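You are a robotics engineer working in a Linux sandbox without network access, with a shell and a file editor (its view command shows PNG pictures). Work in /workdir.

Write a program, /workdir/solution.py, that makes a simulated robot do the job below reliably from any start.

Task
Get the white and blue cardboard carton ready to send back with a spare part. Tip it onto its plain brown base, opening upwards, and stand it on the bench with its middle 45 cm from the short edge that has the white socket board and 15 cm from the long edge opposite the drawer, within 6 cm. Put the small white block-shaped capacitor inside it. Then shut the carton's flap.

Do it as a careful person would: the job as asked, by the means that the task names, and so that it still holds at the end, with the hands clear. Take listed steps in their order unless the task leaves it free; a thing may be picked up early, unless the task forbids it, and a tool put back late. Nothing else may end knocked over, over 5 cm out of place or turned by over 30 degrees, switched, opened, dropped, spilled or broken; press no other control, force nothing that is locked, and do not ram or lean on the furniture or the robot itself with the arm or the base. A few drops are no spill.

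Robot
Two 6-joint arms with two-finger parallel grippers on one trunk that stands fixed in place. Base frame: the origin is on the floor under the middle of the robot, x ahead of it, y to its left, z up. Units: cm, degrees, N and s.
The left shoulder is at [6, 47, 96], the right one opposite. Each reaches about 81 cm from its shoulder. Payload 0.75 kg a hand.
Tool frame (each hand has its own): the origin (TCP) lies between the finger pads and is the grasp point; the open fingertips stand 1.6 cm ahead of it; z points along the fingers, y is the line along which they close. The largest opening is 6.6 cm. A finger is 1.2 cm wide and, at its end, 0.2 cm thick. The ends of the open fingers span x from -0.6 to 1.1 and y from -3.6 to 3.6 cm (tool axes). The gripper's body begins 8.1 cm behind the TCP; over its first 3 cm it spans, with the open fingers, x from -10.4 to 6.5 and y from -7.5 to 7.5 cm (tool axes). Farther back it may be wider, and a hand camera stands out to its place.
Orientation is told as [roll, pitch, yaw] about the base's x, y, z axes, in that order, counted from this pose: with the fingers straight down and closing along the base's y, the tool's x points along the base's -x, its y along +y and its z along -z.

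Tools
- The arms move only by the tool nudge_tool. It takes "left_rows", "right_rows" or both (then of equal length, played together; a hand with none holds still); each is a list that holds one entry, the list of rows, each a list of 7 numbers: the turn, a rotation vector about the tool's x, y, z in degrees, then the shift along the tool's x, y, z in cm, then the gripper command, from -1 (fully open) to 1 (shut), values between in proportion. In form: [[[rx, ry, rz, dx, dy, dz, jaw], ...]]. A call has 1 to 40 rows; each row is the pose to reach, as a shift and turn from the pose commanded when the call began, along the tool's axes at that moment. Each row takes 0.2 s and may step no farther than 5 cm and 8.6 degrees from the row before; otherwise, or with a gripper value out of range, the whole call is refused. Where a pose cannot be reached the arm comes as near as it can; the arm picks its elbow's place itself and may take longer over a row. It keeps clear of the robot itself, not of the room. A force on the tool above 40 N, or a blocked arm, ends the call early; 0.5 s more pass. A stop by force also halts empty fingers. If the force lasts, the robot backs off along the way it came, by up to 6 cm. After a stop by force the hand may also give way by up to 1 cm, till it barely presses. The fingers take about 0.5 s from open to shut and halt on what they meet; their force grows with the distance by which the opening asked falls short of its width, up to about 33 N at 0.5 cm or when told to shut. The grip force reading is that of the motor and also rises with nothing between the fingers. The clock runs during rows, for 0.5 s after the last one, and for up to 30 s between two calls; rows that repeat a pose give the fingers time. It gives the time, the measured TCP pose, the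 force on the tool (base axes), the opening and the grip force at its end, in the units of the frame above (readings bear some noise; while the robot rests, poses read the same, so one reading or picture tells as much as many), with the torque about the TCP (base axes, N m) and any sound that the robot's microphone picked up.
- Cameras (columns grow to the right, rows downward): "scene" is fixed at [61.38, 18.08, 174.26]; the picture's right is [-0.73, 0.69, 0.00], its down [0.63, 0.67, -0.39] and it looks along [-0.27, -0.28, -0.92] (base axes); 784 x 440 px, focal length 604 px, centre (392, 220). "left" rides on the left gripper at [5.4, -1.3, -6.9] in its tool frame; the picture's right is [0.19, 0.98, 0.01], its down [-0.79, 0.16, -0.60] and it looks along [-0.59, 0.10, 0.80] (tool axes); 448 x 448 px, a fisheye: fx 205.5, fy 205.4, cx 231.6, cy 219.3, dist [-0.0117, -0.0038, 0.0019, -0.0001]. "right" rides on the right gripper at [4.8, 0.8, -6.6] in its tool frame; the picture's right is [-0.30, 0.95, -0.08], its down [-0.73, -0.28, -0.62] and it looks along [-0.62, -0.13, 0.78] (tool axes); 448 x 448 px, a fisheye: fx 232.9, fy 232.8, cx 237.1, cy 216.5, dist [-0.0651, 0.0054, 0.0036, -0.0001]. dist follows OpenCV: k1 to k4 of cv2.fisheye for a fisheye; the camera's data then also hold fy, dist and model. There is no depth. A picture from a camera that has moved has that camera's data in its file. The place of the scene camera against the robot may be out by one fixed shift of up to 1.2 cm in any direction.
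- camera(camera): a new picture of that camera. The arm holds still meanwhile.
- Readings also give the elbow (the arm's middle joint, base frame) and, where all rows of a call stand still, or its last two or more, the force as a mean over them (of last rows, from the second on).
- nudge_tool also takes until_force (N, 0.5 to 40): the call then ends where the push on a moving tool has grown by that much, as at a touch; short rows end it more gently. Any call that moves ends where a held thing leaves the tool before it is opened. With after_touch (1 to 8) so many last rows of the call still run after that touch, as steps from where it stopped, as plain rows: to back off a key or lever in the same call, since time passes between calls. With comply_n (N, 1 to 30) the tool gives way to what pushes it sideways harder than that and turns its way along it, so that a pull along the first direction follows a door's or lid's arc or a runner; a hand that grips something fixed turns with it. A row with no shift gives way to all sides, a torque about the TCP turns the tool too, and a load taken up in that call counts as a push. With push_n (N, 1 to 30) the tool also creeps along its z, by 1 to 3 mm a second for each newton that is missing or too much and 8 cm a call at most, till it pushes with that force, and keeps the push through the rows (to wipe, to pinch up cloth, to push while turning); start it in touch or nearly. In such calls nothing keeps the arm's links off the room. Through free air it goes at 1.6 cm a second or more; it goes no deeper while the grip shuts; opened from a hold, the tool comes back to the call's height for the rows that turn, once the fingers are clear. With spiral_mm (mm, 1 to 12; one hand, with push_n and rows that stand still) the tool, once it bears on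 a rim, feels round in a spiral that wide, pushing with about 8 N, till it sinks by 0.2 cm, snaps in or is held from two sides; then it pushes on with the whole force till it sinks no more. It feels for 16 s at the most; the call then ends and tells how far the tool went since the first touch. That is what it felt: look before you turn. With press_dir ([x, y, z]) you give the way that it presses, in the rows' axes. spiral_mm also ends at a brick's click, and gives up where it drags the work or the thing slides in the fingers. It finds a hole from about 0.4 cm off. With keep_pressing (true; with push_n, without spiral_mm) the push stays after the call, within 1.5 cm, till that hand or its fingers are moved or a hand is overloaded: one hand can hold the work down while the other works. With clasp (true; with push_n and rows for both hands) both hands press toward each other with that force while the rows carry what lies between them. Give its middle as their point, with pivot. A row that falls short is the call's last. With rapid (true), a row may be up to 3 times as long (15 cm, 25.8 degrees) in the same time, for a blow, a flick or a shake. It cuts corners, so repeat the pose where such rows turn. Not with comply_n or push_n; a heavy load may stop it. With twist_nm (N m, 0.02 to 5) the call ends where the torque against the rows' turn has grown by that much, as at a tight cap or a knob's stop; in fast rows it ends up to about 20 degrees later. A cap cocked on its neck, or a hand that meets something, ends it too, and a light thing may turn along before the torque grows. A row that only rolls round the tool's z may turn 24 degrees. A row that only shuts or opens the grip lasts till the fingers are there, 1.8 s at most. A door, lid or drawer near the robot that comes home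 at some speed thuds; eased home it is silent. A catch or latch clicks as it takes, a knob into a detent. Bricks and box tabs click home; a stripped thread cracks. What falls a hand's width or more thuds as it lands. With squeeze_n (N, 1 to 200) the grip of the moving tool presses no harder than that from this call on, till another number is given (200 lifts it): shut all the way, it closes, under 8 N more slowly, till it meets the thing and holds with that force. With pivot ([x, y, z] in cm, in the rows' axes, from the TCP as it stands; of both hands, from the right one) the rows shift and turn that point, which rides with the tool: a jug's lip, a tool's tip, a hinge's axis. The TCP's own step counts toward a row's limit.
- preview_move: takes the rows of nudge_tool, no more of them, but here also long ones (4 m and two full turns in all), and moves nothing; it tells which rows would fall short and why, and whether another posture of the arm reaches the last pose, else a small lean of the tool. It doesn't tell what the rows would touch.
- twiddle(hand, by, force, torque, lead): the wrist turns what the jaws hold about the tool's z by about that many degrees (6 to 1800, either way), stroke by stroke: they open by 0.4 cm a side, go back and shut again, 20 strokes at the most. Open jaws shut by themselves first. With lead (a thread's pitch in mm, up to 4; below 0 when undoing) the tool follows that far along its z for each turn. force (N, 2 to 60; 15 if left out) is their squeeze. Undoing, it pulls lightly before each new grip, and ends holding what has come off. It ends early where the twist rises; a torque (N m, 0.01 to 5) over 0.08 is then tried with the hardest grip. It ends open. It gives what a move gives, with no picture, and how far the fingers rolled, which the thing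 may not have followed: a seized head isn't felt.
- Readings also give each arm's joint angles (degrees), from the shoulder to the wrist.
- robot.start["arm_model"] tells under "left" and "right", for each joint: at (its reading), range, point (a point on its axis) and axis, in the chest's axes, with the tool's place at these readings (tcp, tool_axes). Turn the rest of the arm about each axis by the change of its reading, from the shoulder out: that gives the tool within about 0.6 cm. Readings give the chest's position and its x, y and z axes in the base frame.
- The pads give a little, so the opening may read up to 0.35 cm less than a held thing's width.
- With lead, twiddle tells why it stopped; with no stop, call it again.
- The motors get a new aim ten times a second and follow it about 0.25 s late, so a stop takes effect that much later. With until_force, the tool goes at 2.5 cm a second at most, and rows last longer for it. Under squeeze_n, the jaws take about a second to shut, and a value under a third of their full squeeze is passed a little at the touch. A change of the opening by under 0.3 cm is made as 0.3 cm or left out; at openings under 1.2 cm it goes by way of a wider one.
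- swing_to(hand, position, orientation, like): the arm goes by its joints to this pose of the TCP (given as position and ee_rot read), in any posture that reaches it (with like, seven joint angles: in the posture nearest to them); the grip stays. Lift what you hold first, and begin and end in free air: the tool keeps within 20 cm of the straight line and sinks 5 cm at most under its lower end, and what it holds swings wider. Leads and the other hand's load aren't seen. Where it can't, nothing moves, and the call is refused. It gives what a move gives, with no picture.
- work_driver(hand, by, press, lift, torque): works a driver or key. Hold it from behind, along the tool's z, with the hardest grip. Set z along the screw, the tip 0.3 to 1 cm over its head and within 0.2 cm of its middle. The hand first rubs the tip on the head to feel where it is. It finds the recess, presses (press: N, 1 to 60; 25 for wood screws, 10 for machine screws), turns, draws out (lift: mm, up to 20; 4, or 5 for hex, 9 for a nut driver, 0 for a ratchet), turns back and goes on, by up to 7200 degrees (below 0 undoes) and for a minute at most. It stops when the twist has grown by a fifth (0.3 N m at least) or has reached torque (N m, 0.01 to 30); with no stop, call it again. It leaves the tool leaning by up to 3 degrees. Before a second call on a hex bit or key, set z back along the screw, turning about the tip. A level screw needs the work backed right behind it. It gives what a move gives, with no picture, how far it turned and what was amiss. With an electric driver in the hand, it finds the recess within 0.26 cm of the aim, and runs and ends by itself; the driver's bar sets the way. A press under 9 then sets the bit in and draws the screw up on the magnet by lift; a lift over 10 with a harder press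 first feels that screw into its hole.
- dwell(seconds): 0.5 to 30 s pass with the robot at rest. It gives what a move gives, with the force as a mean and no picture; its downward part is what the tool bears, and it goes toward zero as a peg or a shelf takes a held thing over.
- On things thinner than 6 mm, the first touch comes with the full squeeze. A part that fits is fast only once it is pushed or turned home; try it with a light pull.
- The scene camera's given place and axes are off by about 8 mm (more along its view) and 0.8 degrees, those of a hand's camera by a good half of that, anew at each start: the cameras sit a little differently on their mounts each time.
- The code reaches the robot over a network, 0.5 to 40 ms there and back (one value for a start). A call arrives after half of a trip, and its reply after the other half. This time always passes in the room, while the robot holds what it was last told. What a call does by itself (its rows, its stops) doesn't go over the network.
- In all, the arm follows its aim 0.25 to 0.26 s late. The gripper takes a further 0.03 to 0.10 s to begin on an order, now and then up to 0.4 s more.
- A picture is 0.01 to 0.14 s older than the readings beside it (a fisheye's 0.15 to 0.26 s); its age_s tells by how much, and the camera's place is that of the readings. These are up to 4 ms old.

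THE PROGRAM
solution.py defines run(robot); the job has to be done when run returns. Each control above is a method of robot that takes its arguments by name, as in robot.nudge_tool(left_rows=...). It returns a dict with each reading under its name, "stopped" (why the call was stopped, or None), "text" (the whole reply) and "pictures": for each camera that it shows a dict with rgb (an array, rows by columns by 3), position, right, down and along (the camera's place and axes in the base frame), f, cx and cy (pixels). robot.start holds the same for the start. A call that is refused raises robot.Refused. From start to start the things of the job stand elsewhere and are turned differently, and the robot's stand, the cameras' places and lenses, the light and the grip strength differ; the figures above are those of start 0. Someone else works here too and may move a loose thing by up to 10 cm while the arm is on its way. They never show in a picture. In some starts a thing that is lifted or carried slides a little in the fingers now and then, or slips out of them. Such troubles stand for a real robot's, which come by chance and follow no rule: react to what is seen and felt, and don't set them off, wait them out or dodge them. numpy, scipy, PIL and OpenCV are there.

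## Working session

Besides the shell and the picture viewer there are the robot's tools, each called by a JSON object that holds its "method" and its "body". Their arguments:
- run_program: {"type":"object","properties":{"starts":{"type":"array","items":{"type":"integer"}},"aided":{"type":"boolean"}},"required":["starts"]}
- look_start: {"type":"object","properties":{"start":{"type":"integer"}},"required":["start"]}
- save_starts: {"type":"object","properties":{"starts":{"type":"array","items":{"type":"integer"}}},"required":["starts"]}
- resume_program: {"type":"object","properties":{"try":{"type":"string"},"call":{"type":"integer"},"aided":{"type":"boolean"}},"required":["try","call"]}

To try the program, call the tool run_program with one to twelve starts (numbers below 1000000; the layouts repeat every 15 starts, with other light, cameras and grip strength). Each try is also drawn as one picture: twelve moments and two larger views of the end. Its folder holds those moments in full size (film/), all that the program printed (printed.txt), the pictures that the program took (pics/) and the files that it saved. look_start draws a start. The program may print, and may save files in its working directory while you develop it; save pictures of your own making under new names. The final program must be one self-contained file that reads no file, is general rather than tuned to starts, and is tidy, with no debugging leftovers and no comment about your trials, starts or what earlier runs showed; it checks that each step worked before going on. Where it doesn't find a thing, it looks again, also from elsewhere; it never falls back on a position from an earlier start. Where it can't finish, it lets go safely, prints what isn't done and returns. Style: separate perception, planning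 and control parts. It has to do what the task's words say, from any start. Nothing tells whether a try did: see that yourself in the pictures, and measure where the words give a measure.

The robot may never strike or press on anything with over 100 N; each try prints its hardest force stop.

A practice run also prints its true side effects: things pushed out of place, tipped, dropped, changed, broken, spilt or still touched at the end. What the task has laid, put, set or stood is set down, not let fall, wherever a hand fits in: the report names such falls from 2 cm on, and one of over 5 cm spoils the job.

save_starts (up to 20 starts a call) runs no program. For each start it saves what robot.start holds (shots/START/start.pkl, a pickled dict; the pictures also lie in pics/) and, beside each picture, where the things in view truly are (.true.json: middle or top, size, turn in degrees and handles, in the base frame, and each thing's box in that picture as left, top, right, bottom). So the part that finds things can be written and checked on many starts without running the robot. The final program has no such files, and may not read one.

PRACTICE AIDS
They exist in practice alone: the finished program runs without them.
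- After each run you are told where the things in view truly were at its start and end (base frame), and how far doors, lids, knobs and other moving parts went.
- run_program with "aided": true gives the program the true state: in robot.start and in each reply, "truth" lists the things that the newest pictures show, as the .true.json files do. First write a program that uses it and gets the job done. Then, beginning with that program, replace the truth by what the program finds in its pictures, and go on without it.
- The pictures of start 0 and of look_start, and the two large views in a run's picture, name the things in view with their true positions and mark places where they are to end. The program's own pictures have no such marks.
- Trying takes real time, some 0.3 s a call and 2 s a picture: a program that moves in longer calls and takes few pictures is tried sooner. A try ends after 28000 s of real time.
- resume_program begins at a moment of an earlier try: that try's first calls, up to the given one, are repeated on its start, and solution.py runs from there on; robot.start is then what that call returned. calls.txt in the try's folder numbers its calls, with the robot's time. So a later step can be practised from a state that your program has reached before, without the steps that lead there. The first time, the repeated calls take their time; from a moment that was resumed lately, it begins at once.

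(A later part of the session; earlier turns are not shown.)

```bash
cd /workdir && cat src/g_job.py
```

```text
# ======================================================================================
# Keeping track of the scene
# ======================================================================================

def nearness_residuals(pose, expected, degrees, centimetres):
    rotation_vector, offset = difference(expected, pose)
    return np.r_[rotation_vector / degrees, offset / centimetres]


def flap_residual(carton, expected):
    return (carton.flap - expected.flap) / 8.0


class Eyes:
    """Takes pictures and brings the scene and the arms' misreadings up to date."""

    def __init__(self, robot, arms):
        self.robot = robot
        self.arms = arms

    def _picture(self, camera):
        return self.robot.camera(camera=camera)["pictures"][camera]

    def scene_view(self, focus=None):
        view = View(self._picture("scene"), focus)
        for arm in self.arms:
            view.hide_behind(*arm.balls(), 1.5)
        return view

    def hand_view(self, arm, focus=None):
        view = View(self._picture(arm.side), focus, arm.pose @ arm.model.camera_mount)
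        view.hide_behind(*arm.balls(), 0.6)
        return view

    @staticmethod
    def track_carton(scene, view):
        """The carton as the scene view shows it, or None."""
        def prior(carton, _):
            return np.r_[nearness_residuals(carton.pose, before.pose, 3.0, 1.5),
                         flap_residual(carton, before), resting_residuals(carton, scene.height)]

        def rating(carton):
            return agreement(view, carton)[0] - 0.001 * norm(carton.lean) - 0.015 * carton.stands_askew

        before = replace(scene.carton, flap=likeliest_flap([view], scene.carton))
        carton, _ = fit_carton(before, [view], prior, (6, 5, 4, 3, 2, 2))
        if max(carton.flap, before.flap) < 9.0:         # so small a gap shows only from close by
            carton = replace(carton, flap=before.flap)
        found = find_carton(view, scene.height) if rating(carton) < 0.99 else None
        if (scene.bears(found) and rating(found) > rating(carton) + 0.01
                and edge_support(view, found) > 0.7 * edge_support(view, carton)):
            unchanged = replace(found, flap=scene.carton.flap)
            carton = unchanged if rating(unchanged) > rating(found) - 0.005 else found
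        return carton if rating(carton) > 0.8 else None

    def refind_carton(self, scene, arm):
        """Finds a carton that has moved, if the cameras see it from where they are."""
        carton = (self.track_carton(scene, self.scene_view(scene.focus))
                  or find_carton(self.hand_view(arm, scene.focus), scene.height))
        if scene.bears(carton):
            scene.carton = carton

    def _refit(self, arm, expected, prior, focus, held=False):
        """Fits the carton, and if the hand's camera sees it well also the hand's pose, to new pictures.
        Gives the carton, or None if it is not about where expected, and the views."""
        def residuals(carton, tool):
            tool = arm.pose if tool is None else tool
            return np.r_[prior(carton, tool), flap_residual(carton, expected), nearness_residuals(tool, arm.pose, 3.0, 1.2)]

        views = far, near = self.scene_view(focus), self.hand_view(arm, focus)
        near.hide(lambda rays: expected.trace(near.eye, rays)[1] < 3.0)        # too near for the lens
        correction = turn_onto_carton(near, expected, 48)
        if held and agreement(far, expected)[0] < 0.9:      # the misreading has changed as the hand turned
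            drift = inverse(turn_onto_carton(far, expected, 16))
            expected, correction = replace(expected, pose=drift @ expected.pose), drift @ correction
        near.pose = correction @ near.pose
        windows = (8, 8, 6, 5, 4, 3, 2, 2)
        carton, tool = fit_carton(expected, views, residuals, windows, correction @ arm.pose)
        flap = likeliest_flap(views, carton)
        if flap != carton.flap:
            expected = replace(expected, flap=flap)
            carton, tool = fit_carton(replace(carton, flap=flap), views, residuals, windows, tool)
        (far_match, far_share), (near_match, near_share) = agreement(far, carton), agreement(near, carton)
        rotation_vector, offset = difference(arm.read_pose, tool)
        plausible = norm(rotation_vector) < 16 and norm(offset) < 7
        unmistakable = near_match > 0.9 and near_share > 0.3 and norm(origin(tool) - origin(arm.pose)) < 2.0
        if plausible and near_match > 0.8 and (far_match > 0.8 or far_share < 0.25 or unmistakable):
            arm.model.misreading = rotation_vector, offset
            return carton, views
        near.pose = arm.pose @ arm.model.camera_mount
        carton, _ = fit_carton(expected, [far], residuals, windows)
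        far_match, far_share = agreement(far, carton)
        return (carton if far_match > 0.88 and far_share > 0.25 else None), views

    def check_carton(self, scene, arm):
        """Makes sure that the carton still rests where it was seen. Gives the views."""
        def prior(carton, _):
            return np.r_[nearness_residuals(carton.pose, before.pose, 2.0, 0.3), resting_residuals(carton, scene.height)]

        before = scene.carton
        carton, views = self._refit(arm, before, prior, scene.focus)
        scene.carton = carton or before
        if carton is None or norm(carton.centre - before.centre) > 1.5:
            raise Setback("the carton is not where it was seen")
        return views

    def check_hold(self, scene, arm, hold):
        """Makes sure that the carton hangs in the hand. Gives the tool's pose in the carton's frame."""
        def prior(carton, tool):
            rise = tool[2, 3] - arm.pose[2, 3]      # which the scene camera, from above, hardly shows
            return np.r_[nearness_residuals(carton.pose @ hold, tool, 5.0, 0.6), rise / 0.08]

        carton, _ = self._refit(arm, Carton(arm.pose @ inverse(hold), scene.carton.flap), prior, scene.focus, True)
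        if carton is None:
            raise Setback("the carton is not in the hand")
        scene.carton = carton
        hold = inverse(carton.pose) @ arm.pose
        if apply(hold, FINGERTIP[None])[0, 2] > CARTON_HALF[2]:
            raise Setback("the carton has slid out of the fingers")
        return hold

    @staticmethod
    def seek_capacitor(scene, view):
        """Looks for the capacitor on the bench and, if it is not there, in the carton.
        While its last place is hidden, it is taken to lie there still."""
        sighting = find_capacitor(view, scene.bench, scene.carton, scene.bench, (-4, -4), (72, 44),
                                  () if view.is_close else scene.ruled_out)
        if sighting.score > CERTAIN_SCORE:
            scene.capacitor = sighting.pose
        elif scene.capacitor is None or not hidden(view, scene.carton, capacitor_corners(scene.capacitor[None])).any():
            scene.capacitor = sighting.pose if sighting.score > LIKELY_SCORE and not view.is_close else None
        if scene.capacitor is None and view.is_close and scene.carton.tilt < 10:
            scene.filled = shows_filling(view, scene.carton)

    def check_filling(self, scene, arm):
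        """Whether the hand's camera sees the capacitor in the carton."""
        return shows_filling(self.check_carton(scene, arm)[1], scene.carton)

    def check_capacitor(self, scene, arm):
        """Whether a close look finds the capacitor in its place. Its size there tells how high the hand truly is."""
        below = np.r_[origin(scene.capacitor)[:2], scene.height]
        view = self.hand_view(arm, below)
        sighting = find_capacitor(view, scene.bench, scene.carton, shift(below), (-8, -8), (8, 8))
        if sighting.score > 0.4:
            sighting = gauge_capacitor(view, sighting)
        if sighting.score < CERTAIN_SCORE or norm((origin(sighting.pose) - below)[:2]) > 4.0:
            return False
        error = capacitor_corners(sighting.pose)[:, 2].min() - scene.height
        scene.capacitor = raised(sighting.pose, -error)
        arm.model.misreading = difference(arm.read_pose, raised(arm.pose, -error))
        return True


# ======================================================================================
# The job
# ======================================================================================

def affordable(plan, deed):
    if plan.cost > AFFORDABLE:
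        raise Setback(f"no safe way was found to {deed}")
    return plan


class Job:
    """Looks, does the first step that is still to be done, clears the hands and looks again."""

    MOST_STEPS = 20
    SHUT_FLAP = 5.0

    def __init__(self, robot):
        self.arms = {side: Arm(robot, side) for side in ("left", "right")}
        self.models = [arm.model for arm in self.arms.values()]
        self.eyes = Eyes(robot, list(self.arms.values()))
        self.scene = unexplored_scene(USUAL_BENCH_HEIGHT, Carton(shift(-100 * Z), 0.0))
        self.knows_bench = False
        self.put_back = None                # how to set down what a hand holds, if its step breaks off

    def do(self):
        """Gives a list of what could not be done."""
        for steps_left in range(self.MOST_STEPS, -3, -1):
            try:
                self.clear_hands()
                if not self.knows_bench and steps_left > 0:
                    self.get_bearings()
                    continue
                if self.knows_bench:
                    self.survey()
                if steps_left <= 0 or not self.undone():
                    break
                self.next_step()()
            except Setback as setback:
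                print(f"Setback: {setback}.")
        return self.undone()

    def is_placed(self):
        scene = self.scene
        return self.knows_bench and scene.carton.tilt < 5.0 and scene.miss < (5.0 if scene.filled else 4.6)

    def undone(self):
        filled = self.knows_bench and self.scene.filled
        shut = self.knows_bench and self.scene.carton.flap < self.SHUT_FLAP
        return [lack for lack, done in (("the carton does not stand at its place", self.is_placed()),
                                        ("the capacitor is not in the carton", filled),
                                        ("the flap is not shut", shut)) if not done]

    def next_step(self):
        scene = self.scene
        upright, narrow = scene.carton.tilt < 5.0, scene.carton.flap < WIDE_FLAP - 8.0
        if self.is_placed():
            return self.shut_flap if scene.filled else self.widen_flap if narrow else self.fill_carton
        if upright and scene.carton.flap < 50.0:
            return self.slide_carton
        if upright and scene.carton.flap < 85.0 and plan_sweep(scene, self.models, WIDE_FLAP).cost < 2.5:
            return self.widen_flap
        return self.stand_carton

    # ---- Moving about ----

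    def clear_hands(self):
        if self.put_back:
            self.put_back()
            self.put_back = None
        self.park(self.arms.values())

    def park(self, arms):
        for arm in arms:
            if np.abs(arm.posture - arm.model.PARKED).max() > 12.0:
                self.go(arm, arm.model.PARKED)

    def go(self, arm, posture, loaded=False):
        clear = plan_escape(self.scene, arm.model, arm.pose, arm.opening)
        if clear is not None:
            arm.glide([clear], arm.SLOW)
        route = plan_route(self.scene, arm.model, arm.posture, posture, arm.opening, loaded)
        arm.swing(route, arm.STEADY if loaded else arm.FAST)

    def travel(self, arm, pose, loaded=False):
        self.park(other for other in self.arms.values() if other is not arm)
        model = arm.model
        posture = model.solve(model.within_reach(model.as_read(pose)))[0]
        self.go(arm, np.clip(posture, model.LOW, model.HIGH - 1), loaded)

    def hover_over(self, point, distance, slant=10.0, arm=None):
        """Brings a hand's camera to look at the point; that of a given arm looks from a new side. Gives the arm."""
        models = [arm.model] if arm else reaching(self.models, point)
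        shunned = [origin(arm.pose @ arm.model.camera_mount)] if arm else []
        plan = affordable(plan_look(self.scene, models, point, distance, slant, shunned), "take a look")
        arm = self.arms[plan.model.side]
        self.travel(arm, plan.path[0])
        arm.grip(FULL_OPENING)
        return arm

    def approach_carton(self, planner, deed, opening):
        """Plans a path and brings the tool to its first pose. Gives the arm and the plan."""
        scene = self.scene
        for _ in range(2):
            plan, planned_flap = affordable(planner(), deed), scene.carton.flap
            arm = self.arms[plan.model.side]
            arm.grip(opening)
            self.travel(arm, scene.carton.pose @ plan.path[0])
            self.close_in(arm, plan.path[:1])
            if abs(scene.carton.flap - planned_flap) < 4.0:
                break
        return arm, plan

    def close_in(self, arm, path):
        """Follows a path in the carton's frame and looks at the carton after each short stretch.
        If it has moved, the hand may be inside it, and so goes back by the very way it came."""
        scene, trail = self.scene, []
        try:
            for end in path:
                start = inverse(scene.carton.pose) @ arm.pose
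                for part in (0.5, 1.0) if norm(origin(end) - origin(start)) > 7.5 else (1.0,):
                    trail.insert(0, arm.read_pose)
                    arm.settle(scene.carton.pose @ blend(start, end, part), tries=1)
                    self.eyes.check_carton(scene, arm)
                arm.settle(scene.carton.pose @ end)
        except Setback:
            arm.glide(arm.model.as_seen(np.array(trail)), arm.SLOW)
            self.eyes.refind_carton(scene, arm)
            raise

    # ---- Looking ----

    def search_carton(self, spots, height_doubt):
        """Looks for the carton through a hand's camera, from high above one spot after the other."""
        for spot in spots:
            view = self.eyes.hand_view(self.hover_over(spot, 40.0), spot)
            carton = find_carton(view, self.scene.height, height_doubt)
            if self.scene.bears(carton):
                return carton
        raise Setback("the carton was not found")

    def survey(self):
        """Finds everything anew while the arms are out of the way."""
        scene = self.scene
        view = self.eyes.scene_view(scene.focus)
        scene.carton = (self.eyes.track_carton(scene, view)
                        or self.search_carton([scene.focus, *scene.lookouts], 0.15))
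        scene.clutter.update(view, scene.carton)
        if not scene.filled:
            self.eyes.seek_capacitor(scene, view)

    def get_bearings(self):
        """Finds the carton and the bench's edges; a hand looks round for what the scene camera misses."""
        ahead = np.array([[45.0, y, USUAL_BENCH_HEIGHT] for y in (0.0, -40.0, 40.0, 75.0, -75.0)])
        carton = find_carton(self.eyes.scene_view(), USUAL_BENCH_HEIGHT, 0.7) or self.search_carton(ahead, 0.7)
        self.scene = scene = unexplored_scene(carton.corners[:, 2].min(), carton)
        arm = self.hover_over(scene.focus, 36.0)
        views = list(self.eyes.check_carton(scene, arm))
        for model in self.models:       # most of the offset is the scene camera's, so it holds for both arms
            model.misreading = model.misreading[0], arm.model.misreading[1]
        bench = find_bench(views, scene.focus)
        for heading in range(0, 360, 90):
            if bench is not None and socket_board_share(views, bench) > 0.04:
                break
            aside = turn(Z, heading) @ (np.eye(4) if bench is None else bench @ turn(Z, 135.0))
            views.append(self.eyes.hand_view(self.hover_over(scene.focus + 14.0 * aside[:3, 0], 36.0), scene.focus))
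            bench = find_bench(views, scene.focus)
        if bench is None:
            raise Setback("the bench's edges were not found")
        scene.bench, scene.clutter, self.knows_bench = bench, Clutter(bench), True
        scene.clutter.update(views[1], scene.carton)
        self.eyes.seek_capacitor(scene, views[1])

    # ---- The steps ----

    def stand_carton(self):
        scene = self.scene
        arm, plan = self.approach_carton(lambda: plan_carry(scene, self.models), "carry the carton", WALL_OPENING)
        hold = plan.hold
        self.close_in(arm, plan.path[1::2])
        self.put_back = lambda: self.give_up_carton(arm, hold)
        arm.pinch_card()
        pinched = Carton(arm.pose @ inverse(hold), scene.carton.flap)
        arm.glide(carry_path(scene, pinched, plan.target)[:1] @ hold, arm.SLOW)
        hold = self.eyes.check_hold(scene, arm, hold)
        arm.glide(carry_path(scene, scene.carton, plan.target) @ hold)
        hold = self.eyes.check_hold(scene, arm, hold)
        arm.glide([raised(plan.target, 1.8) @ hold], arm.SLOW)
        hold = self.eyes.check_hold(scene, arm, hold)
        arm.touch(plan.target @ hold, 1.0)
        self.leave_carton(arm, hold)

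    def leave_carton(self, arm, hold):
        """Lets the carton go and draws the fingers out of it."""
        scene = self.scene
        arm.grip(WALL_OPENING)
        self.put_back = None
        held = arm.pose @ inverse(hold)
        scene.carton = scene.lowered(replace(scene.carton, pose=held))
        arm.glide(held @ entry_path(hold)[1:2], arm.SLOW)

    def give_up_carton(self, arm, hold):
        """Sets the carton down where it is, in case the hand still has it, and backs well away from it."""
        if not arm.lost_load:
            held = replace(self.scene.carton, pose=arm.pose @ inverse(hold))
            arm.touch(self.scene.lowered(held).pose @ hold, 1.0)
        self.leave_carton(arm, hold)
        arm.glide([backed(arm.pose, HOVER)])
        self.eyes.refind_carton(self.scene, arm)

    def slide_carton(self):
        scene = self.scene
        arm, plan = self.approach_carton(lambda: plan_push(scene, self.models), "slide the carton to its place", 0.0)
        self.close_in(arm, plan.path[1:2])
        path = scene.carton.pose @ plan.path[2:]
        arm.glide(path, arm.SLOW)
        scene.carton = replace(scene.carton, pose=path[1] @ inverse(path[0]) @ scene.carton.pose)

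    def widen_flap(self):
        scene = self.scene
        arm, plan = self.approach_carton(lambda: plan_sweep(scene, self.models, WIDE_FLAP), "open the flap wider", 0.0)
        self.close_in(arm, plan.path[1:2])
        path = scene.carton.pose @ plan.path
        arm.glide(path[2:-1], arm.SLOW)
        scene.carton = replace(scene.carton, flap=WIDE_FLAP)
        arm.settle(path[-2])
        arm.glide(path[-1:])

    def fill_carton(self):
        scene = self.scene
        if scene.capacitor is None:
            self.search_capacitor()
        if not scene.filled:
            self.lay_in(*self.take_capacitor())

    def search_capacitor(self):
        """Looks over the bench, and into the carton, with a hand's camera."""
        scene = self.scene
        for spot in (scene.focus, *scene.lookouts):
            _, view = self.eyes.check_carton(scene, self.hover_over(spot, 28.0))
            self.eyes.seek_capacitor(scene, view)
            if scene.filled or scene.capacitor is not None:
                return
        scene.ruled_out = ()
        raise Setback("the capacitor was not found")

    def take_capacitor(self):
        """Gives the arm that holds the capacitor and the capacitor's pose in its hand."""
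        scene = self.scene
        pick = min((plan_pick(scene, model) for model in reaching(self.models, scene.focus)),
                   key=lambda option: option.cost + plan_drop(scene, option.model).cost)
        if pick.cost > AFFORDABLE:
            scene.rule_out_capacitor()
        arm = self.arms[affordable(pick, "take the capacitor").model.side]
        self.travel(arm, scene.capacitor @ pick.path[0])
        arm.grip(pick.opening)
        self.confirm_capacitor(arm)
        pick = affordable(plan_pick(scene, arm.model, arm.pose), "take the capacitor")
        arm.grip(pick.opening)
        arm.glide(scene.capacitor @ pick.path[1:2])
        self.confirm_capacitor(arm)
        pick = affordable(plan_pick(scene, arm.model, arm.pose), "take the capacitor")
        _, above, down = scene.capacitor @ pick.path
        arm.grip(pick.opening)
        arm.glide([above], arm.SLOW)
        arm.settle(above)
        arm.touch(down, 0.8)
        arm.ease_off()
        self.put_back = lambda: self.give_up_capacitor(arm, down)
        arm.grip(0.0)
        load, scene.capacitor = inverse(down) @ scene.capacitor, None
        arm.glide([raised(down, 4.0)], arm.SLOW)
        self.expect_load(arm)
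        return arm, load

    def confirm_capacitor(self, arm):
        """Makes sure that the capacitor lies under the hand. Glare can hide it, so a look from aside may follow."""
        scene, here = self.scene, arm.pose
        if self.eyes.check_capacitor(scene, arm):
            return
        if not self.eyes.check_capacitor(scene, self.hover_over(origin(scene.capacitor), 20.0, 20.0, arm)):
            scene.rule_out_capacitor()
            raise Setback("the capacitor is not where it was seen")
        self.travel(arm, backed(here, 5.0))

    @staticmethod
    def expect_load(arm):
        if not arm.is_loaded:
            raise Setback("the capacitor is not in the hand")

    def give_up_capacitor(self, arm, down):
        """Lays the capacitor back where it was taken, if the hand still has it."""
        if arm.is_loaded:
            self.travel(arm, raised(down, 4.0), loaded=True)
            arm.touch(down, 1.0)
        arm.grip(arm.opening + 2.0)

    def lay_in(self, arm, load):
        scene = self.scene
        path = affordable(plan_drop(scene, arm.model, load, arm.opening), "reach into the carton").path
        self.travel(arm, scene.carton.pose @ path[0], loaded=True)
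        self.close_in(arm, path[:2])
        self.expect_load(arm)
        arm.touch(scene.carton.pose @ path[2], 0.5)
        self.put_back = None
        arm.grip(arm.opening + RELEASE)
        arm.glide(scene.carton.pose @ path[1::-1], arm.SLOW)
        scene.filled = (self.eyes.check_filling(scene, arm)
                        or self.eyes.check_filling(scene, self.hover_over(scene.focus, 28.0, 5.0)))

    def shut_flap(self):
        scene = self.scene
        arm, plan = self.approach_carton(lambda: plan_sweep(scene, self.models, 0.0), "shut the flap", 0.0)
        self.close_in(arm, plan.path[1:2])
        path = scene.carton.pose @ plan.path
        arm.glide(path[2:-2], arm.SLOW)
        scene.carton = replace(scene.carton, flap=0.0)
        arm.touch(path[-2], 1.2, force=6.0)
        arm.glide(path[-1:])
        self.eyes.check_carton(scene, self.hover_over(scene.carton.centre, 25.0, 45.0, arm))


def run(robot):
    undone = Job(robot).do()
    print("Not done: " + "; ".join(undone) + "." if undone else "The carton stands packed and shut at its place.")
```

```bash
cd /workdir && cat src/e_plan.py src/f_control.py
```

```text
# ======================================================================================
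# Planning
# ======================================================================================
# Each planner tries many ways of doing its step and gives the cheapest. A cost of about 1 stands
# for one margin that is used up, and a step that costs more than AFFORDABLE is not attempted.

AFFORDABLE = 20.0
REGRIP_COST = 3.0
WALL_OPENING = 4.0          # between the fingers as they slip over a wall
CARRY_HEIGHT = 3.6
WIDE_FLAP = 115.0           # leaves the hand room inside the carton
HOVER = 9.0                 # the hand's camera takes its first look from this far back
PAD = np.array([0.35, 0.0, 0.8])


@dataclass
class Scene:
    """What is known of the work. The capacitor's pose is None while it is not known to lie on the bench."""
    bench: np.ndarray
    clutter: Clutter
    carton: Carton
    capacitor: np.ndarray = None
    filled: bool = False
    ruled_out: tuple = ()       # places where a close look showed no capacitor

    @property
    def height(self):
        return self.bench[2, 3]

    @property
    def goal(self):
        return apply(self.bench, GOAL[None])[0]

    @property
    def lookouts(self):
        """Points on the bench from above which a hand's camera sees all of the work."""
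        return apply(self.bench, GOAL + np.array([[-20.0, -5.0, 0.0], [10.0, 0.0, 0.0], [-10.0, 14.0, 0.0]]))

    @property
    def focus(self):
        """The point on the bench under the carton."""
        return np.r_[self.carton.centre[:2], self.height]

    @property
    def miss(self):
        return norm(self.focus - self.goal)

    def bears(self, carton):
        """Whether there is a carton, and it is on the bench."""
        return carton is not None and self.edge_distance(carton.centre[None])[0] > -2.0

    def rule_out_capacitor(self):
        self.ruled_out += (origin(self.capacitor),)
        self.capacitor = None

    def lowered(self, carton):
        return replace(carton, pose=raised(carton.pose, self.height - carton.corners[..., 2].min(-1)))

    def edge_distance(self, points):
        return apply(inverse(self.bench), points)[..., :2].min(-1)

    def ground_distance(self, points):
        return np.minimum(np.maximum(points[..., 2] - self.height, -self.edge_distance(points)),
                          box_distance(points, *TRUNK_PLATE) - 1.5)

    def things_distance(self, points):
        nearest = self.clutter.distance(points)
        if self.capacitor is not None:
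            local = apply(inverse(self.capacitor), points)
            nearest = np.minimum(nearest, box_distance(local, -CAPACITOR_HALF, CAPACITOR_HALF))
        return nearest

    def distance(self, points):
        return np.minimum.reduce([self.ground_distance(points), self.things_distance(points), self.carton.distance(points)])


def unexplored_scene(height, carton):
    """A scene that holds just the carton, on a bench without edges."""
    bench = shift([-500.0, -500.0, height])
    return Scene(bench, Clutter(bench), carton)


def penalty(margin, least, easy):
    """0 for a margin that is easy, 1 for the least that will do, and steeply more below that."""
    shortfall = np.maximum(easy - margin, 0.0) / (easy - least)
    return shortfall ** 2 + 10 * np.maximum(shortfall - 1, 0.0)


def clearance(distance, tool, balls):
    """The least distance between the balls, which ride on the tool, and an obstacle."""
    return (distance(apply(tool, balls[0])) - balls[1]).min(-1)


def behind_fingertips(balls, length):
    chosen = balls[0][:, 2] < FINGERTIP[2] - length
    return balls[0][chosen], balls[1][chosen]


def strain(model, path):
    """How hard the arm finds it to pass through the tool poses, which run along the last stacked axis."""
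    posture, spare = model.solve(model.as_read(path))
    room = np.minimum(posture - model.LOW, model.HIGH - posture)[..., [0, 1, 3, 4, 5]].min(-1)
    cost = penalty(spare, 0.0, 2.5) + penalty(room, 4.0, 16.0) + penalty(posture[..., 4], 12.0, 28.0)
    leap = np.abs(np.diff(posture, axis=-2)).max((-1, -2), initial=0.0)
    return cost.max(-1) + penalty(-leap, -90.0, -45.0)


def crowding(scene, model, path, opening):
    """How near the hand comes to the bench and to the things on it, other than the carton."""
    balls = model.hand_balls(opening)
    ground = clearance(scene.ground_distance, path, behind_fingertips(balls, 5.0))
    return (penalty(ground, 1.0, 3.0) + penalty(clearance(scene.things_distance, path, balls), 0.6, 2.5)).max(-1)


def grazing(model, carton, path, touch_from):
    """How near a shut hand comes to the card on its way there, and then with all but its fingertips."""
    centres, radii = model.hand_balls(0.0)
    gaps = carton.distance(apply(path, centres)) - radii
    return (penalty(gaps[..., :touch_from, :].min((-1, -2)), 0.6, 1.8)
            + penalty(gaps[..., touch_from:, centres[:, 2] < FINGERTIP[2] - 5.0].min((-1, -2)), 0.3, 1.5))


def blindness(model, carton, tool, opening):
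    """How little of the carton the hand's camera sees past the fingers."""
    centres, radii = (part[:4 * len(FINGER_BALLS)] for part in model.hand_balls(opening))
    rays = unit(apply(inverse(tool @ model.camera_mount), edge_points(carton)[::11]))
    covered = meets_balls(rays, apply(inverse(model.camera_mount), centres), radii + 0.2)
    return ramp((~covered & (angle_between(rays, Z) < 58.0)).mean(-1), 0.6, 0.15)


def cheapest(cost, count):
    return np.argsort(cost, axis=None)[:count]


def cheapest_of_each(kinds, cost, limit):
    """For each distinct row of `kinds`, the index of its cheapest entry, if that is under the limit."""
    order = np.argsort(cost)
    best = order[np.unique(kinds[order], axis=0, return_index=True)[1]]
    return best[cost[best] <= max(limit, cost.min())]


def best_plan(plans):
    return min(plans, key=lambda plan: plan.cost)


def leaning(about_y, about_x, spin):
    """A tool that points down, spun about its fingers and then leant over."""
    return turn(Y, about_y) @ turn(X, about_x) @ turn(Z, spin) @ POINTING_DOWN


Plan = namedtuple("Plan", "cost model path")        # the path is told in the frame of the thing worked on
Options = namedtuple("Options", "cost paths")


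def choose(scene, model, frame, options, opening):
    paths = frame @ options.paths
    cost = options.cost + strain(model, paths) + crowding(scene, model, paths, opening)
    return Plan(cost.min(), model, options.paths[cost.argmin()])


# ---- Swinging the flap with shut fingers ----

def sweep_options(model, start, end):
    """Paths in the carton's frame: far off, next to the flap, along its arc, and away from it again."""
    side = np.sign(start - end)
    along, pitch, lean, spin, follow = combinations((-5, 0, 5), range(-20, 81, 20), (-55, -40, -20, 0, 20, 40, 55),
                                                    range(0, 360, 45), (0.0, 0.3))
    flaps = np.r_[np.full(5, start), np.linspace(start, end, 7), end]
    gaps = np.r_[np.full(5, 3.0), np.full(7, 0.3), 3.0]
    carton = Carton(np.eye(4), flaps)
    tips = origin(carton.flap_pose @ shift(7.4 * X + side * gaps[:, None] * Z)) + along[:, None, None] * Y
    poses = leaning(pitch[:, None] - follow[:, None] * flaps, lean[:, None], spin[:, None])
    outward, _, normal = carton.flap_pose[0, :3, :3].T
    backward = -poses[:, 0, :3, 2]
    past_the_edge = unit(backward - np.outer(backward @ normal, normal) + 0.3 * outward)
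    tips[:, :5] += HOVER * np.linspace([1.0], [0.0], 5) * past_the_edge[:, None]
    paths = shift(tips) @ poses @ shift(-FINGERTIP)
    steepness = 90.0 - angle_between(poses[..., :3, 2], -side * carton.flap_pose[:, :3, 2])
    cost = grazing(model, carton, paths, 5) + penalty(steepness.min(-1), 0.0, 25.0)
    cost += 0.15 * np.abs(along) / 5 + 0.4 * (angle_between(paths[:, -2, :3, 2], -Z) / 60) ** 2
    cost += blindness(model, Carton(np.eye(4), start), paths[:, 0], 0.0)
    keep = np.flatnonzero(cost < cost.min() + 2.0)
    return Options(cost[keep], np.delete(paths[keep], [1, 2, 3], axis=1))


def plan_sweep(scene, models, end):
    return best_plan(choose(scene, model, scene.carton.pose, sweep_options(model, scene.carton.flap, end), 0.0)
                     for model in reaching(models, scene.focus))


# ---- Taking the capacitor and setting it down in the carton ----

SQUARE_LOAD = shift(PAD) @ POINTING_DOWN
RELEASE = 1.0               # the fingers open by this much to let the capacitor go


def drop_options(model, flap, load=SQUARE_LOAD, opening=2 * CAPACITOR_HALF[1]):
    """Paths in the carton's frame from above the rim down to the floor; `load` is the capacitor's pose in the hand."""
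    x, y, pitch, lean, spin, gap = combinations(np.arange(-2, 2.1), np.arange(-3, 3.1), (-10, 0, 10, 18, 26, 34),
                                                (-24, -16, -8, 0, 8, 16, 24), (-40, -20, 0, 20, 40, 140, 160, 180, 200, 220),
                                                (0.2, 1.0))
    balls = model.hand_balls(opening + RELEASE - 0.3)
    corners = capacitor_corners(load)
    poses = shift(x[:, None] * X + y[:, None] * Y) @ leaning(pitch, lean, spin)
    lowest = apply(poses, np.concatenate([corners, balls[0][:4] + 0.3 * Z]))[..., 2].min(-1)
    poses = raised(poses, -CARTON_HALF[2] + 0.2 + gap - lowest)
    carton = Carton(np.eye(4), flap)
    cost = penalty(clearance(carton.distance, poses, behind_fingertips(balls, 2.5)), 0.3, 1.6)
    cost += 0.4 * gap + 0.01 * (x ** 2 + y ** 2)
    keep = cheapest_of_each(np.column_stack([pitch, lean, spin, np.sign(y)]), cost, 3.0)
    paths = raised(poses[keep, None], np.array([2 * CARTON_HALF[2] + 1.8, 4.0, 0.0]))
    return Options(cost[keep] + penalty(clearance(carton.distance, paths[:, :2], balls), 0.5, 2.0).max(-1), paths)


def plan_drop(scene, model, *held):
    return choose(scene, model, scene.carton.pose, drop_options(model, scene.carton.flap, *held), 3.0)


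Pick = namedtuple("Pick", "cost model path opening")


def plan_pick(scene, model, tool=None):
    """A path in the capacitor's frame: far off, just above it, and down with the fingertips on the bench.
    With the pose of a tool that is already near, the path keeps to about its orientation."""
    others = replace(scene, capacitor=None)
    rotation = scene.capacitor[:3, :3]
    upright = np.abs(rotation[2]).argmax()
    long, short = np.delete(np.arange(3), upright)
    picks = []
    for axis, play, extra in ((short, 3.0, 0.0), (short, 1.8, 0.6), (long, 2.9, 1.2)):
        pitch, lean, spin, skew = combinations(range(-50, 51, 10), range(-24, 25, 6), (0, 180), (-12, 0, 12))
        opening = 2 * CAPACITOR_HALF[axis] + play
        balls = model.hand_balls(opening)
        across = np.degrees(np.arctan2(-rotation[0, axis], rotation[1, axis]))
        poses = shift(origin(scene.capacitor)) @ turn(Z, across + skew) @ leaning(pitch, lean, spin) @ shift(-PAD)
        poses = raised(poses, scene.height - clearance(lambda points: points[..., 2], poses, balls))
        above = raised(poses, 3.5)
        paths = inverse(scene.capacitor) @ np.stack([backed(above, HOVER), above, poses], 1)
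        cost = extra + 0.8 * (pitch / 45) ** 2 + (lean / 16) ** 2 + 0.4 * (skew / 12) ** 2
        if tool is not None:
            cost += (norm(difference(tool, poses)[0]) / 18) ** 2
        cost += penalty(clearance(scene.carton.distance, scene.capacitor @ paths, balls), 0.4, 2.5).max(-1)
        picks.append(Pick(*choose(others, model, scene.capacitor, Options(cost, paths), opening), opening))
    return best_plan(picks)


# ---- Carrying the carton by a wall ----

def wall_grips(play=(-12, 0, 12)):
    """Tool poses in the carton's frame as the fingers close on a wall, aslant by the angles in `play`;
    the same once the carton has turned to lie flat against the pads; and a cost for each."""
    grips, holds, costs = [], [], []
    for heading, places in ((-90, (-4.5, -2.2, 0.0, 2.2, 4.5)), (0, (-1.2, 0.0, 1.2, 2.2)), (180, (-2.2, -1.2, 0.0, 1.2))):
        wall = turn(Z, heading)
        along, depth, pitch, spin, tip, twist = combinations(places, (1.9, 2.7), range(-60, 61, 15), (0, 180),
                                                             play, play)
        pinch = wall @ shift(along[:, None] * X + (np.abs(wall[:3, 1]) @ CARTON_HALF - 0.1) * Y
                             + (CARTON_HALF[2] - depth)[:, None] * Z)
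        hand = leaning(pitch, 0.0, spin) @ shift(-PAD)
        grips.append(pinch @ turn(X, tip) @ turn(Z, twist) @ hand)
        holds.append(pinch @ hand)
        costs.append(0.4 * (2.7 - depth) + 0.3 * (pitch / 60) ** 2 + 0.35 * (tip ** 2 + twist ** 2) / 12 ** 2)
    return np.concatenate(grips), np.concatenate(holds), np.concatenate(costs)


def entry_path(grip):
    """The way onto a wall, in the carton's frame: far off, just outside the rim, half way, and there."""
    outward = unit(Z - grip[..., :3, 2])
    outward = outward / outward[..., 2:]
    outside = shift(5.5 * outward) @ grip
    return np.stack([backed(outside, HOVER), outside, shift(2.7 * outward) @ grip, grip], -3)


def brushing(model, carton, entries):
    return penalty(clearance(carton.distance, entries, model.hand_balls(WALL_OPENING)), 0.5, 1.8).max(-1)


def carry_path(scene, carton, target):
    """The carton's poses from just after the lift to just above the target. It turns once it is under way."""
    rotation_vector, offset = (part[..., None, :] for part in difference(carton.pose, target))
    progress = np.linspace(0.06, 1.0, 9)[:, None]
    poses = nudged(carton.pose[..., None, :, :], rotation_vector * ramp(progress, 0.2, 1.0), offset * progress)
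    return raised(scene.lowered(Carton(poses, carton.flap)).pose, CARRY_HEIGHT)


def outline(carton):
    return np.concatenate([carton.corners, apply(carton.pose, EDGE_POINTS[~EDGE_ON_FLAP][::4]),
                           apply(carton.flap_pose, EDGE_POINTS[EDGE_ON_FLAP][::4])], -2)


def footing(scene, poses):
    """How badly the carton would stand at these upright poses."""
    floor = np.column_stack(combinations(np.linspace(-1, 1, 5), np.linspace(-1, 1, 7), [-1])) * CARTON_HALF
    floor = apply(poses, floor)
    cost = penalty(scene.edge_distance(floor).min(-1), 1.0, 4.0)
    cost += 2 * penalty(scene.things_distance(floor).min(-1), 1.0, 4.5)
    return cost + 0.5 * ramp(scene.clutter.plan_distance("unseen", floor), 2.0, -2.0).mean(-1)


def upright_poses(scene, spots):
    """The carton standing on each of these spots of the bench's frame, turned every way."""
    spot, yaw = combinations(range(len(spots)), range(0, 360, 15))
    return scene.bench @ shift(np.array(spots)[spot.astype(int)] + CARTON_HALF[2] * Z) @ turn(Z, yaw)


def goal_stands(scene, models):
    """Poses of the carton about the goal, with how much more than at the best one the rest of the job costs."""
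    poses = upright_poses(scene, [GOAL] + [GOAL + radius * turn(Z, heading)[:3, 0]
                                           for radius, heading in product((2.0, 3.6), range(0, 360, 45))])
< truncated lines 312-335 >
...), entry_path(grips))
        some = cheapest(cost, 150)
        ends = np.stack([poses, shift((scene.goal - origin(poses)) * (1, 1, 0)) @ poses], 1)
        regrips.append((cost[some] + strain(model, ends[:, None] @ grips[some, None])).min(-1))
    return Options(REGRIP_COST + footing(scene, poses) + np.min(regrips, 0), poses)


def reaching(models, point):
    """The arms that stand a chance of reaching the point; at least the nearer one."""
    nearest = min(norm(model.shoulder - point) for model in models)
    return [model for model in models if norm(model.shoulder - point) <= max(nearest, 82.0)]


Carry = namedtuple("Carry", "cost model path hold target")


def plan_carry(scene, models):
    """Carries the carton to the goal or, where that is too hard at one go, part of the way."""
    def carry_to(stands):
        return best_plan(_plan_carry_with(scene, model, stands) for model in reaching(models, scene.carton.centre))

    direct = carry_to(goal_stands(scene, models))
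    if direct.cost < 2 * REGRIP_COST:
        return direct
    return best_plan([direct, carry_to(halfway_stands(scene, models))])


def whipping(scene, pinched, pads):
    """How near the carton may swing to its neighbours as the pads turn it flat against them."""
    def closeness(poses):
        return ramp(scene.things_distance(outline(replace(scene.carton, pose=poses))), 2.0, -2.0) ** 2

    after = np.maximum(*(closeness(shift(pads) @ turn(Z, doubt) @ shift(-pads) @ pinched) for doubt in (-3.0, 3.0)))
    return 24 * np.maximum(after - closeness(scene.carton.pose), 0.0).max(-1)


def _plan_carry_with(scene, model, stands):
    carton = scene.carton
    grips, holds, cost = wall_grips()
    entries = carton.pose @ entry_path(grips)
    pinched = carton.pose @ grips @ inverse(holds)
    jammed = carton.corners[:8, 2].min() - Carton(pinched, carton.flap).corners[:, :8, 2].min(-1)
    cost = cost + strain(model, entries[:, 1:]) + crowding(scene, model, entries, WALL_OPENING) + 0.5 * np.maximum(jammed, 0)
    cost += brushing(model, carton, entries)
    cost += penalty(clearance(carton.distance, carton.pose @ holds, behind_fingertips(model.hand_balls(0.0), 9.0)), 0.5, 1.5)
    cost += blindness(model, carton, entries[:, 0], WALL_OPENING) + whipping(scene, pinched, origin(entries[:, -1]))

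    grip, stand = combinations(cheapest(cost, 120), cheapest(stands.cost, 200)).astype(int)
    ends = stands.paths[stand, None] @ entry_path(holds)[grip][:, 1::2]
    cost = cost[grip] + stands.cost[stand] + strain(model, ends)
    cost += 0.6 * (norm(difference(carton.pose, stands.paths)[0])[stand] / 120) ** 2
    keep = cheapest(cost, 300)
    grip, stand, cost = grip[keep], stand[keep], cost[keep] + crowding(scene, model, ends[keep], WALL_OPENING)

    carried = carry_path(scene, Carton(pinched[grip], carton.flap), stands.paths[stand])
    tools = carried @ holds[grip, None]
    cost += 0.5 * strain(model, tools) + crowding(scene, model, tools, 0.0)
    cost += ramp(scene.things_distance(outline(Carton(carried, carton.flap))).min(-1), 1.7, -1.0).sum(-1) * 3
    best = cost.argmin()
    return Carry(cost[best], model, entry_path(grips[grip[best]]), holds[grip[best]], stands.paths[stand[best]])


def plan_push(scene, models):
    """A path in the carton's frame that slides it toward the goal: far off, by a wall, and through."""
    miss = apply(inverse(scene.carton.pose), scene.goal[None])[0, :2]
    axis = np.abs(miss).argmax()
    way = np.sign(miss[axis]) * np.eye(3)[axis]
    poses = leaning(*combinations(range(-60, 61, 15), range(-60, 61, 15), range(0, 360, 45)))
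    tips = np.outer(np.array([-2.5, -2.5, -0.4, abs(miss[axis]) - 1.4]) - CARTON_HALF[axis], way)
    paths = shift(tips + np.outer([HOVER, -0.5, -0.5, -0.5], Z)) @ poses[:, None] @ shift(-FINGERTIP)
    carton = Carton(np.eye(4), scene.carton.flap)
    costs = (grazing(model, carton, paths[:, :3], 2) + blindness(model, carton, paths[:, 0], 0.0) for model in models)
    return best_plan(choose(scene, model, scene.carton.pose, Options(cost, paths), 0.0)
                     for model, cost in zip(models, costs))


# ---- Getting from one place to another ----

def plan_look(scene, models, point, distance, wanted_slant, shunned):
    """A tool pose from which the hand's camera sees the point, a little ahead of the fingers,
    and from another side than from the shunned places."""
    heading, slant, spin = combinations(range(0, 360, 20), (5, 15, 25, 35, 45), range(0, 360, 20))
    cameras = backed(shift(point) @ turn(Z, heading) @ leaning(slant, 0.0, spin), distance) @ turn(X, -15.0)
    outlook = ((slant - wanted_slant) / 20) ** 2
    for place in shunned:
        outlook += 3 * ramp(angle_between(unit(origin(cameras) - point), unit(place - point)), 30.0, 10.0)
    plans = []
    for model in models:
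        tools = cameras @ inverse(model.camera_mount)
        cost = outlook + penalty(clearance(scene.distance, tools, model.hand_balls(FULL_OPENING)), 2.0, 5.0)
        plans.append(choose(scene, model, np.eye(4), Options(cost, tools[:, None]), FULL_OPENING))
    return best_plan(plans)


def plan_escape(scene, model, tool, opening):
    """The tool pose at the end of a short straight way that takes the hand clear; None if it is clear."""
    hand = model.hand_balls(opening)
    if clearance(scene.distance, tool, hand) > 3.5:
        return None
    directions = np.column_stack(combinations(*[range(-2, 3)] * 3))
    directions = unit(directions[np.abs(directions).max(1) == 2]) @ scene.carton.pose[:3, :3].T
    paths = shift(np.arange(0.7, 12.0, 0.7)[:, None] * directions[:, None]) @ tool
    margin = clearance(scene.distance, paths, hand)
    cost = (np.cumsum(0.03 + penalty(margin, 0.3, 1.5) + 0.1 * strain(model, paths[:, :, None]), 1)
            + 5 * penalty(margin, 2.0, 3.5) - 0.3 * directions[:, 2:])
    return paths[np.unravel_index(cost.argmin(), cost.shape)]


def plan_route(scene, model, posture, end_posture, opening, loaded=False):
    """Postures that lead to the end posture clear of everything. A load is kept low and over the bench."""
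    def lifted(base, level, inward):
        tool = model.tool_pose(base)
        tool = raised(tool, max(scene.height + level - tool[2, 3], 0.0))
        homeward = (model.shoulder - origin(tool)) * (1, 1, 0)
        tool = shift(inward * ramp(norm(homeward), 30.0, 45.0) * unit(homeward)) @ tool
        change = (model.solve(model.within_reach(tool))[0] - base + 180) % 360 - 180
        return np.clip(base + change, model.LOW, model.HIGH - 3)

    def cost(route):
        postures = np.concatenate([np.linspace(a, b, 16) for a, b in zip(route, route[1:])])
        tools = model.as_seen(model.tool_pose(postures))
        centres, radii = model.arm_balls(postures)
        centres, radii = np.concatenate([centres[:, 6:], apply(tools, hand[0])], 1), np.r_[radii[6:], hand[1]]
        rate = 0.02 + penalty((scene.distance(centres) - radii).min(-1), 0.8, 3.0 if loaded else 5.0)
        if loaded:
            rate += 0.005 * (tools[:, 2, 3] - scene.height) + 0.3 * ramp(scene.edge_distance(origin(tools)), 10.0, 0.0)
        return rate[1:] @ norm(np.diff(centres, axis=0)).max(-1)

    hand = model.hand_balls(opening)
    if loaded:
        hand = np.vstack([hand[0], PAD]), np.r_[hand[1], CAPACITOR_HALF[0]]
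    levels = (0.0, 6.0, 12.0, 18.0, 26.0, 34.0)
    return min((np.array([posture, lifted(posture, first, inward), lifted(end_posture, second, max(inward, 0.0)), end_posture])
                for first, second, inward in product(levels, levels, (0.0, -8.0 if loaded else 10.0))
                if abs(first - second) < 13 or min(first, second) == 0), key=cost)[1:]


# ======================================================================================
# Control
# ======================================================================================

SHOULDER = np.eye(6)[1]     # the joint that lowers the arm


class Setback(Exception):
    """A step went wrong; a fresh look and another try may mend it."""


class Arm:
    """Moves one arm. Its methods take tool poses as the scene camera sees them."""

    MOST_ROWS, MOST_TURN = 40, 100.0        # in one call
    FAST, STEADY, SLOW = (3.3, 6.5), (1.5, 4.0), (0.8, 3.0)     # cm and degrees a row
    SHOULDER_DRAG = 1.0                     # degrees by which friction holds the shoulder back as it rises or sinks
    TOUCH_STEP = 0.3

    def __init__(self, robot, side):
        self.robot = robot
        self.side = side
        self.readings = robot.start
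        self.command = self.read_pose
        self.jaw = -1.0
        self.drag = 0.0
        shoulder = (np.array(robot.start["chest position"])
                    + np.array(robot.start["arm_model"][side]["point"][1]) @ np.array(robot.start["chest axes"]))
        self.model = ArmModel(side, shoulder, inverse(self.read_pose) @ camera_pose(robot.start["pictures"][side]))

    @property
    def read_pose(self):
        roll, pitch, yaw = self.readings[self.side + "_ee_rot"]
        return shift(self.readings[self.side + "_position"]) @ turn(Z, yaw) @ turn(Y, pitch) @ turn(X, roll) @ POINTING_DOWN

    @property
    def pose(self):
        return self.model.as_seen(self.read_pose)

    @property
    def posture(self):
        return self.model.posture(self.readings)

    @property
    def opening(self):
        return self.readings[self.side + "_width"]

    @property
    def is_loaded(self):
        return self.jaw == 1.0 and self.opening > 1.0

    @property
    def lost_load(self):
        return "left the tool" in (self.readings["stopped"] or "")

    @property
    def upward_force(self):
        return self.readings[self.side + "_force"][2]

    def balls(self):
        """Centres and radii of balls that fill the arm and the hand as they stand."""
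        (links, link_radii), (hand, hand_radii) = self.model.arm_balls(self.posture), self.model.hand_balls(self.opening)
        return np.vstack([links, apply(self.pose, hand)]), np.r_[link_radii, hand_radii]

    def _play(self, commands):
        while len(commands):
            rotation_vectors, offsets = difference(np.eye(4), inverse(self.command) @ commands[:self.MOST_ROWS])
            count = max(int(np.cumprod(norm(rotation_vectors) < self.MOST_TURN).sum()), 1)
            rows = np.column_stack([rotation_vectors, offsets, np.full(len(offsets), self.jaw)])[:count]
            try:
                self.readings = self.robot.nudge_tool(**{self.side + "_rows": [rows.tolist()]})
            except self.robot.Refused as refusal:
                raise Setback(f"a move was refused: {refusal}") from refusal
            self.command, commands = commands[count - 1], commands[count:]
            rotation_vector, offset = difference(self.read_pose, self.command)
            if self.readings["stopped"] or norm(offset) > 4.5 or norm(rotation_vector) > 12.0:
                self.command, self.drag = self.read_pose, 0.0
                raise Setback(self.readings["stopped"] or "the arm fell short of its aim")

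    def _move(self, postures):
        """Plays postures that begin with the present command, with a lead that makes up for the shoulder's drag."""
        drags = [self.drag]
        for step in np.diff(postures[:, 1]):
            drags.append(np.clip(drags[-1] + np.clip(8 * step, -0.8, 0.8), -self.SHOULDER_DRAG, self.SHOULDER_DRAG))
        postures[:, 1] += np.array(drags) - self.drag
        self.drag = drags[-1]
        self._play(self.model.tool_pose(np.vstack([postures[1:], postures[-1]])))

    def _paced(self, postures_at, pace):
        """Postures along a way from fraction 0 to 1, with the tool's steps no longer than the pace allows."""
        count = 2
        while count < 600:
            postures = postures_at(np.linspace(0.0, 1.0, count + 1)[:, None])
            poses = self.model.tool_pose(postures)
            rotation_vectors, offsets = difference(poses[:-1], poses[1:])
            excess = max(norm(offsets).max() / pace[0], norm(rotation_vectors).max() / pace[1])
            if excess <= 1.0:
                return postures[1:]
            count = max(count + 1, int(count * excess))
        raise Setback("the arm cannot follow that way smoothly")

    def swing(self, route, pace=FAST):
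        """Goes through postures by turning the joints evenly."""
        route = [self.model.solve(self.command)[0], *(route + self.drag * SHOULDER)]
        self._move(np.vstack([route[0]] + [self._paced(lambda fraction: a + (b - a) * fraction, pace)
                                           for a, b in zip(route, route[1:]) if np.abs(b - a).max() > 0.01]))

    def glide(self, poses, pace=STEADY):
        """Goes through poses on straight lines. The commands lead by as much as the soft joints now trail."""
        def postures(aims):
            return self.model.solve(np.array([self.model.within_reach(aim) for aim in aims]))[0]

        lead = difference(self.read_pose, self.command)
        aims = [self.command] + [nudged(self.model.as_read(pose), *lead) for pose in poses]
        self._move(np.vstack([postures(aims[:1])] + [self._paced(lambda fraction: postures(blend(a, b, fraction)), pace)
                                                     for a, b in zip(aims, aims[1:])]))

    def settle(self, pose, tries=2):
        """Goes slowly to a pose nearby, and works off what friction leaves between the tool and it."""
        for _ in range(tries):
            if norm(origin(pose) - origin(self.pose)) > 0.35:
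                self.glide([pose], self.SLOW)

    def touch(self, pose, beyond, force=4.0):
        """Steps down to the pose, and at most `beyond` farther, till something bears that much more than friction."""
        self.glide([raised(pose, min(1.0, self.pose[2, 3] - pose[2, 3] - self.TOUCH_STEP))], self.SLOW)
        friction = np.clip(self.upward_force, 4.0, 13.0)
        for _ in range(12):
            if self.upward_force > friction + force or self.pose[2, 3] < pose[2, 3] - beyond:
                break
            self.glide([raised(self.pose, -self.TOUCH_STEP)], self.SLOW)

    def ease_off(self):
        """Raises the shoulder's aim till the tool just lifts from what it has touched."""
        height = self.pose[2, 3]
        for _ in range(8):
            if self.pose[2, 3] < height + 0.08:
                self.drag = max(self.drag - 0.5, -self.SHOULDER_DRAG)
                self._play(self.model.tool_pose(np.array([self.model.solve(self.command)[0] - 0.5 * SHOULDER] * 2)))

    def grip(self, opening):
        jaw = 1.0 - 2.0 * min(opening / FULL_OPENING, 1.0)
        if jaw != self.jaw:
            self.jaw = jaw
            self._play(np.array([self.command] * 3))

    def pinch_card(self):
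        """Shuts the fingers by steps, so that they whip the card round less."""
        for opening in (0.7, 0.3):
            with suppress(Setback):         # the robot takes card that turns between the pads for lost
                self.grip(opening)
        self.grip(0.0)
```

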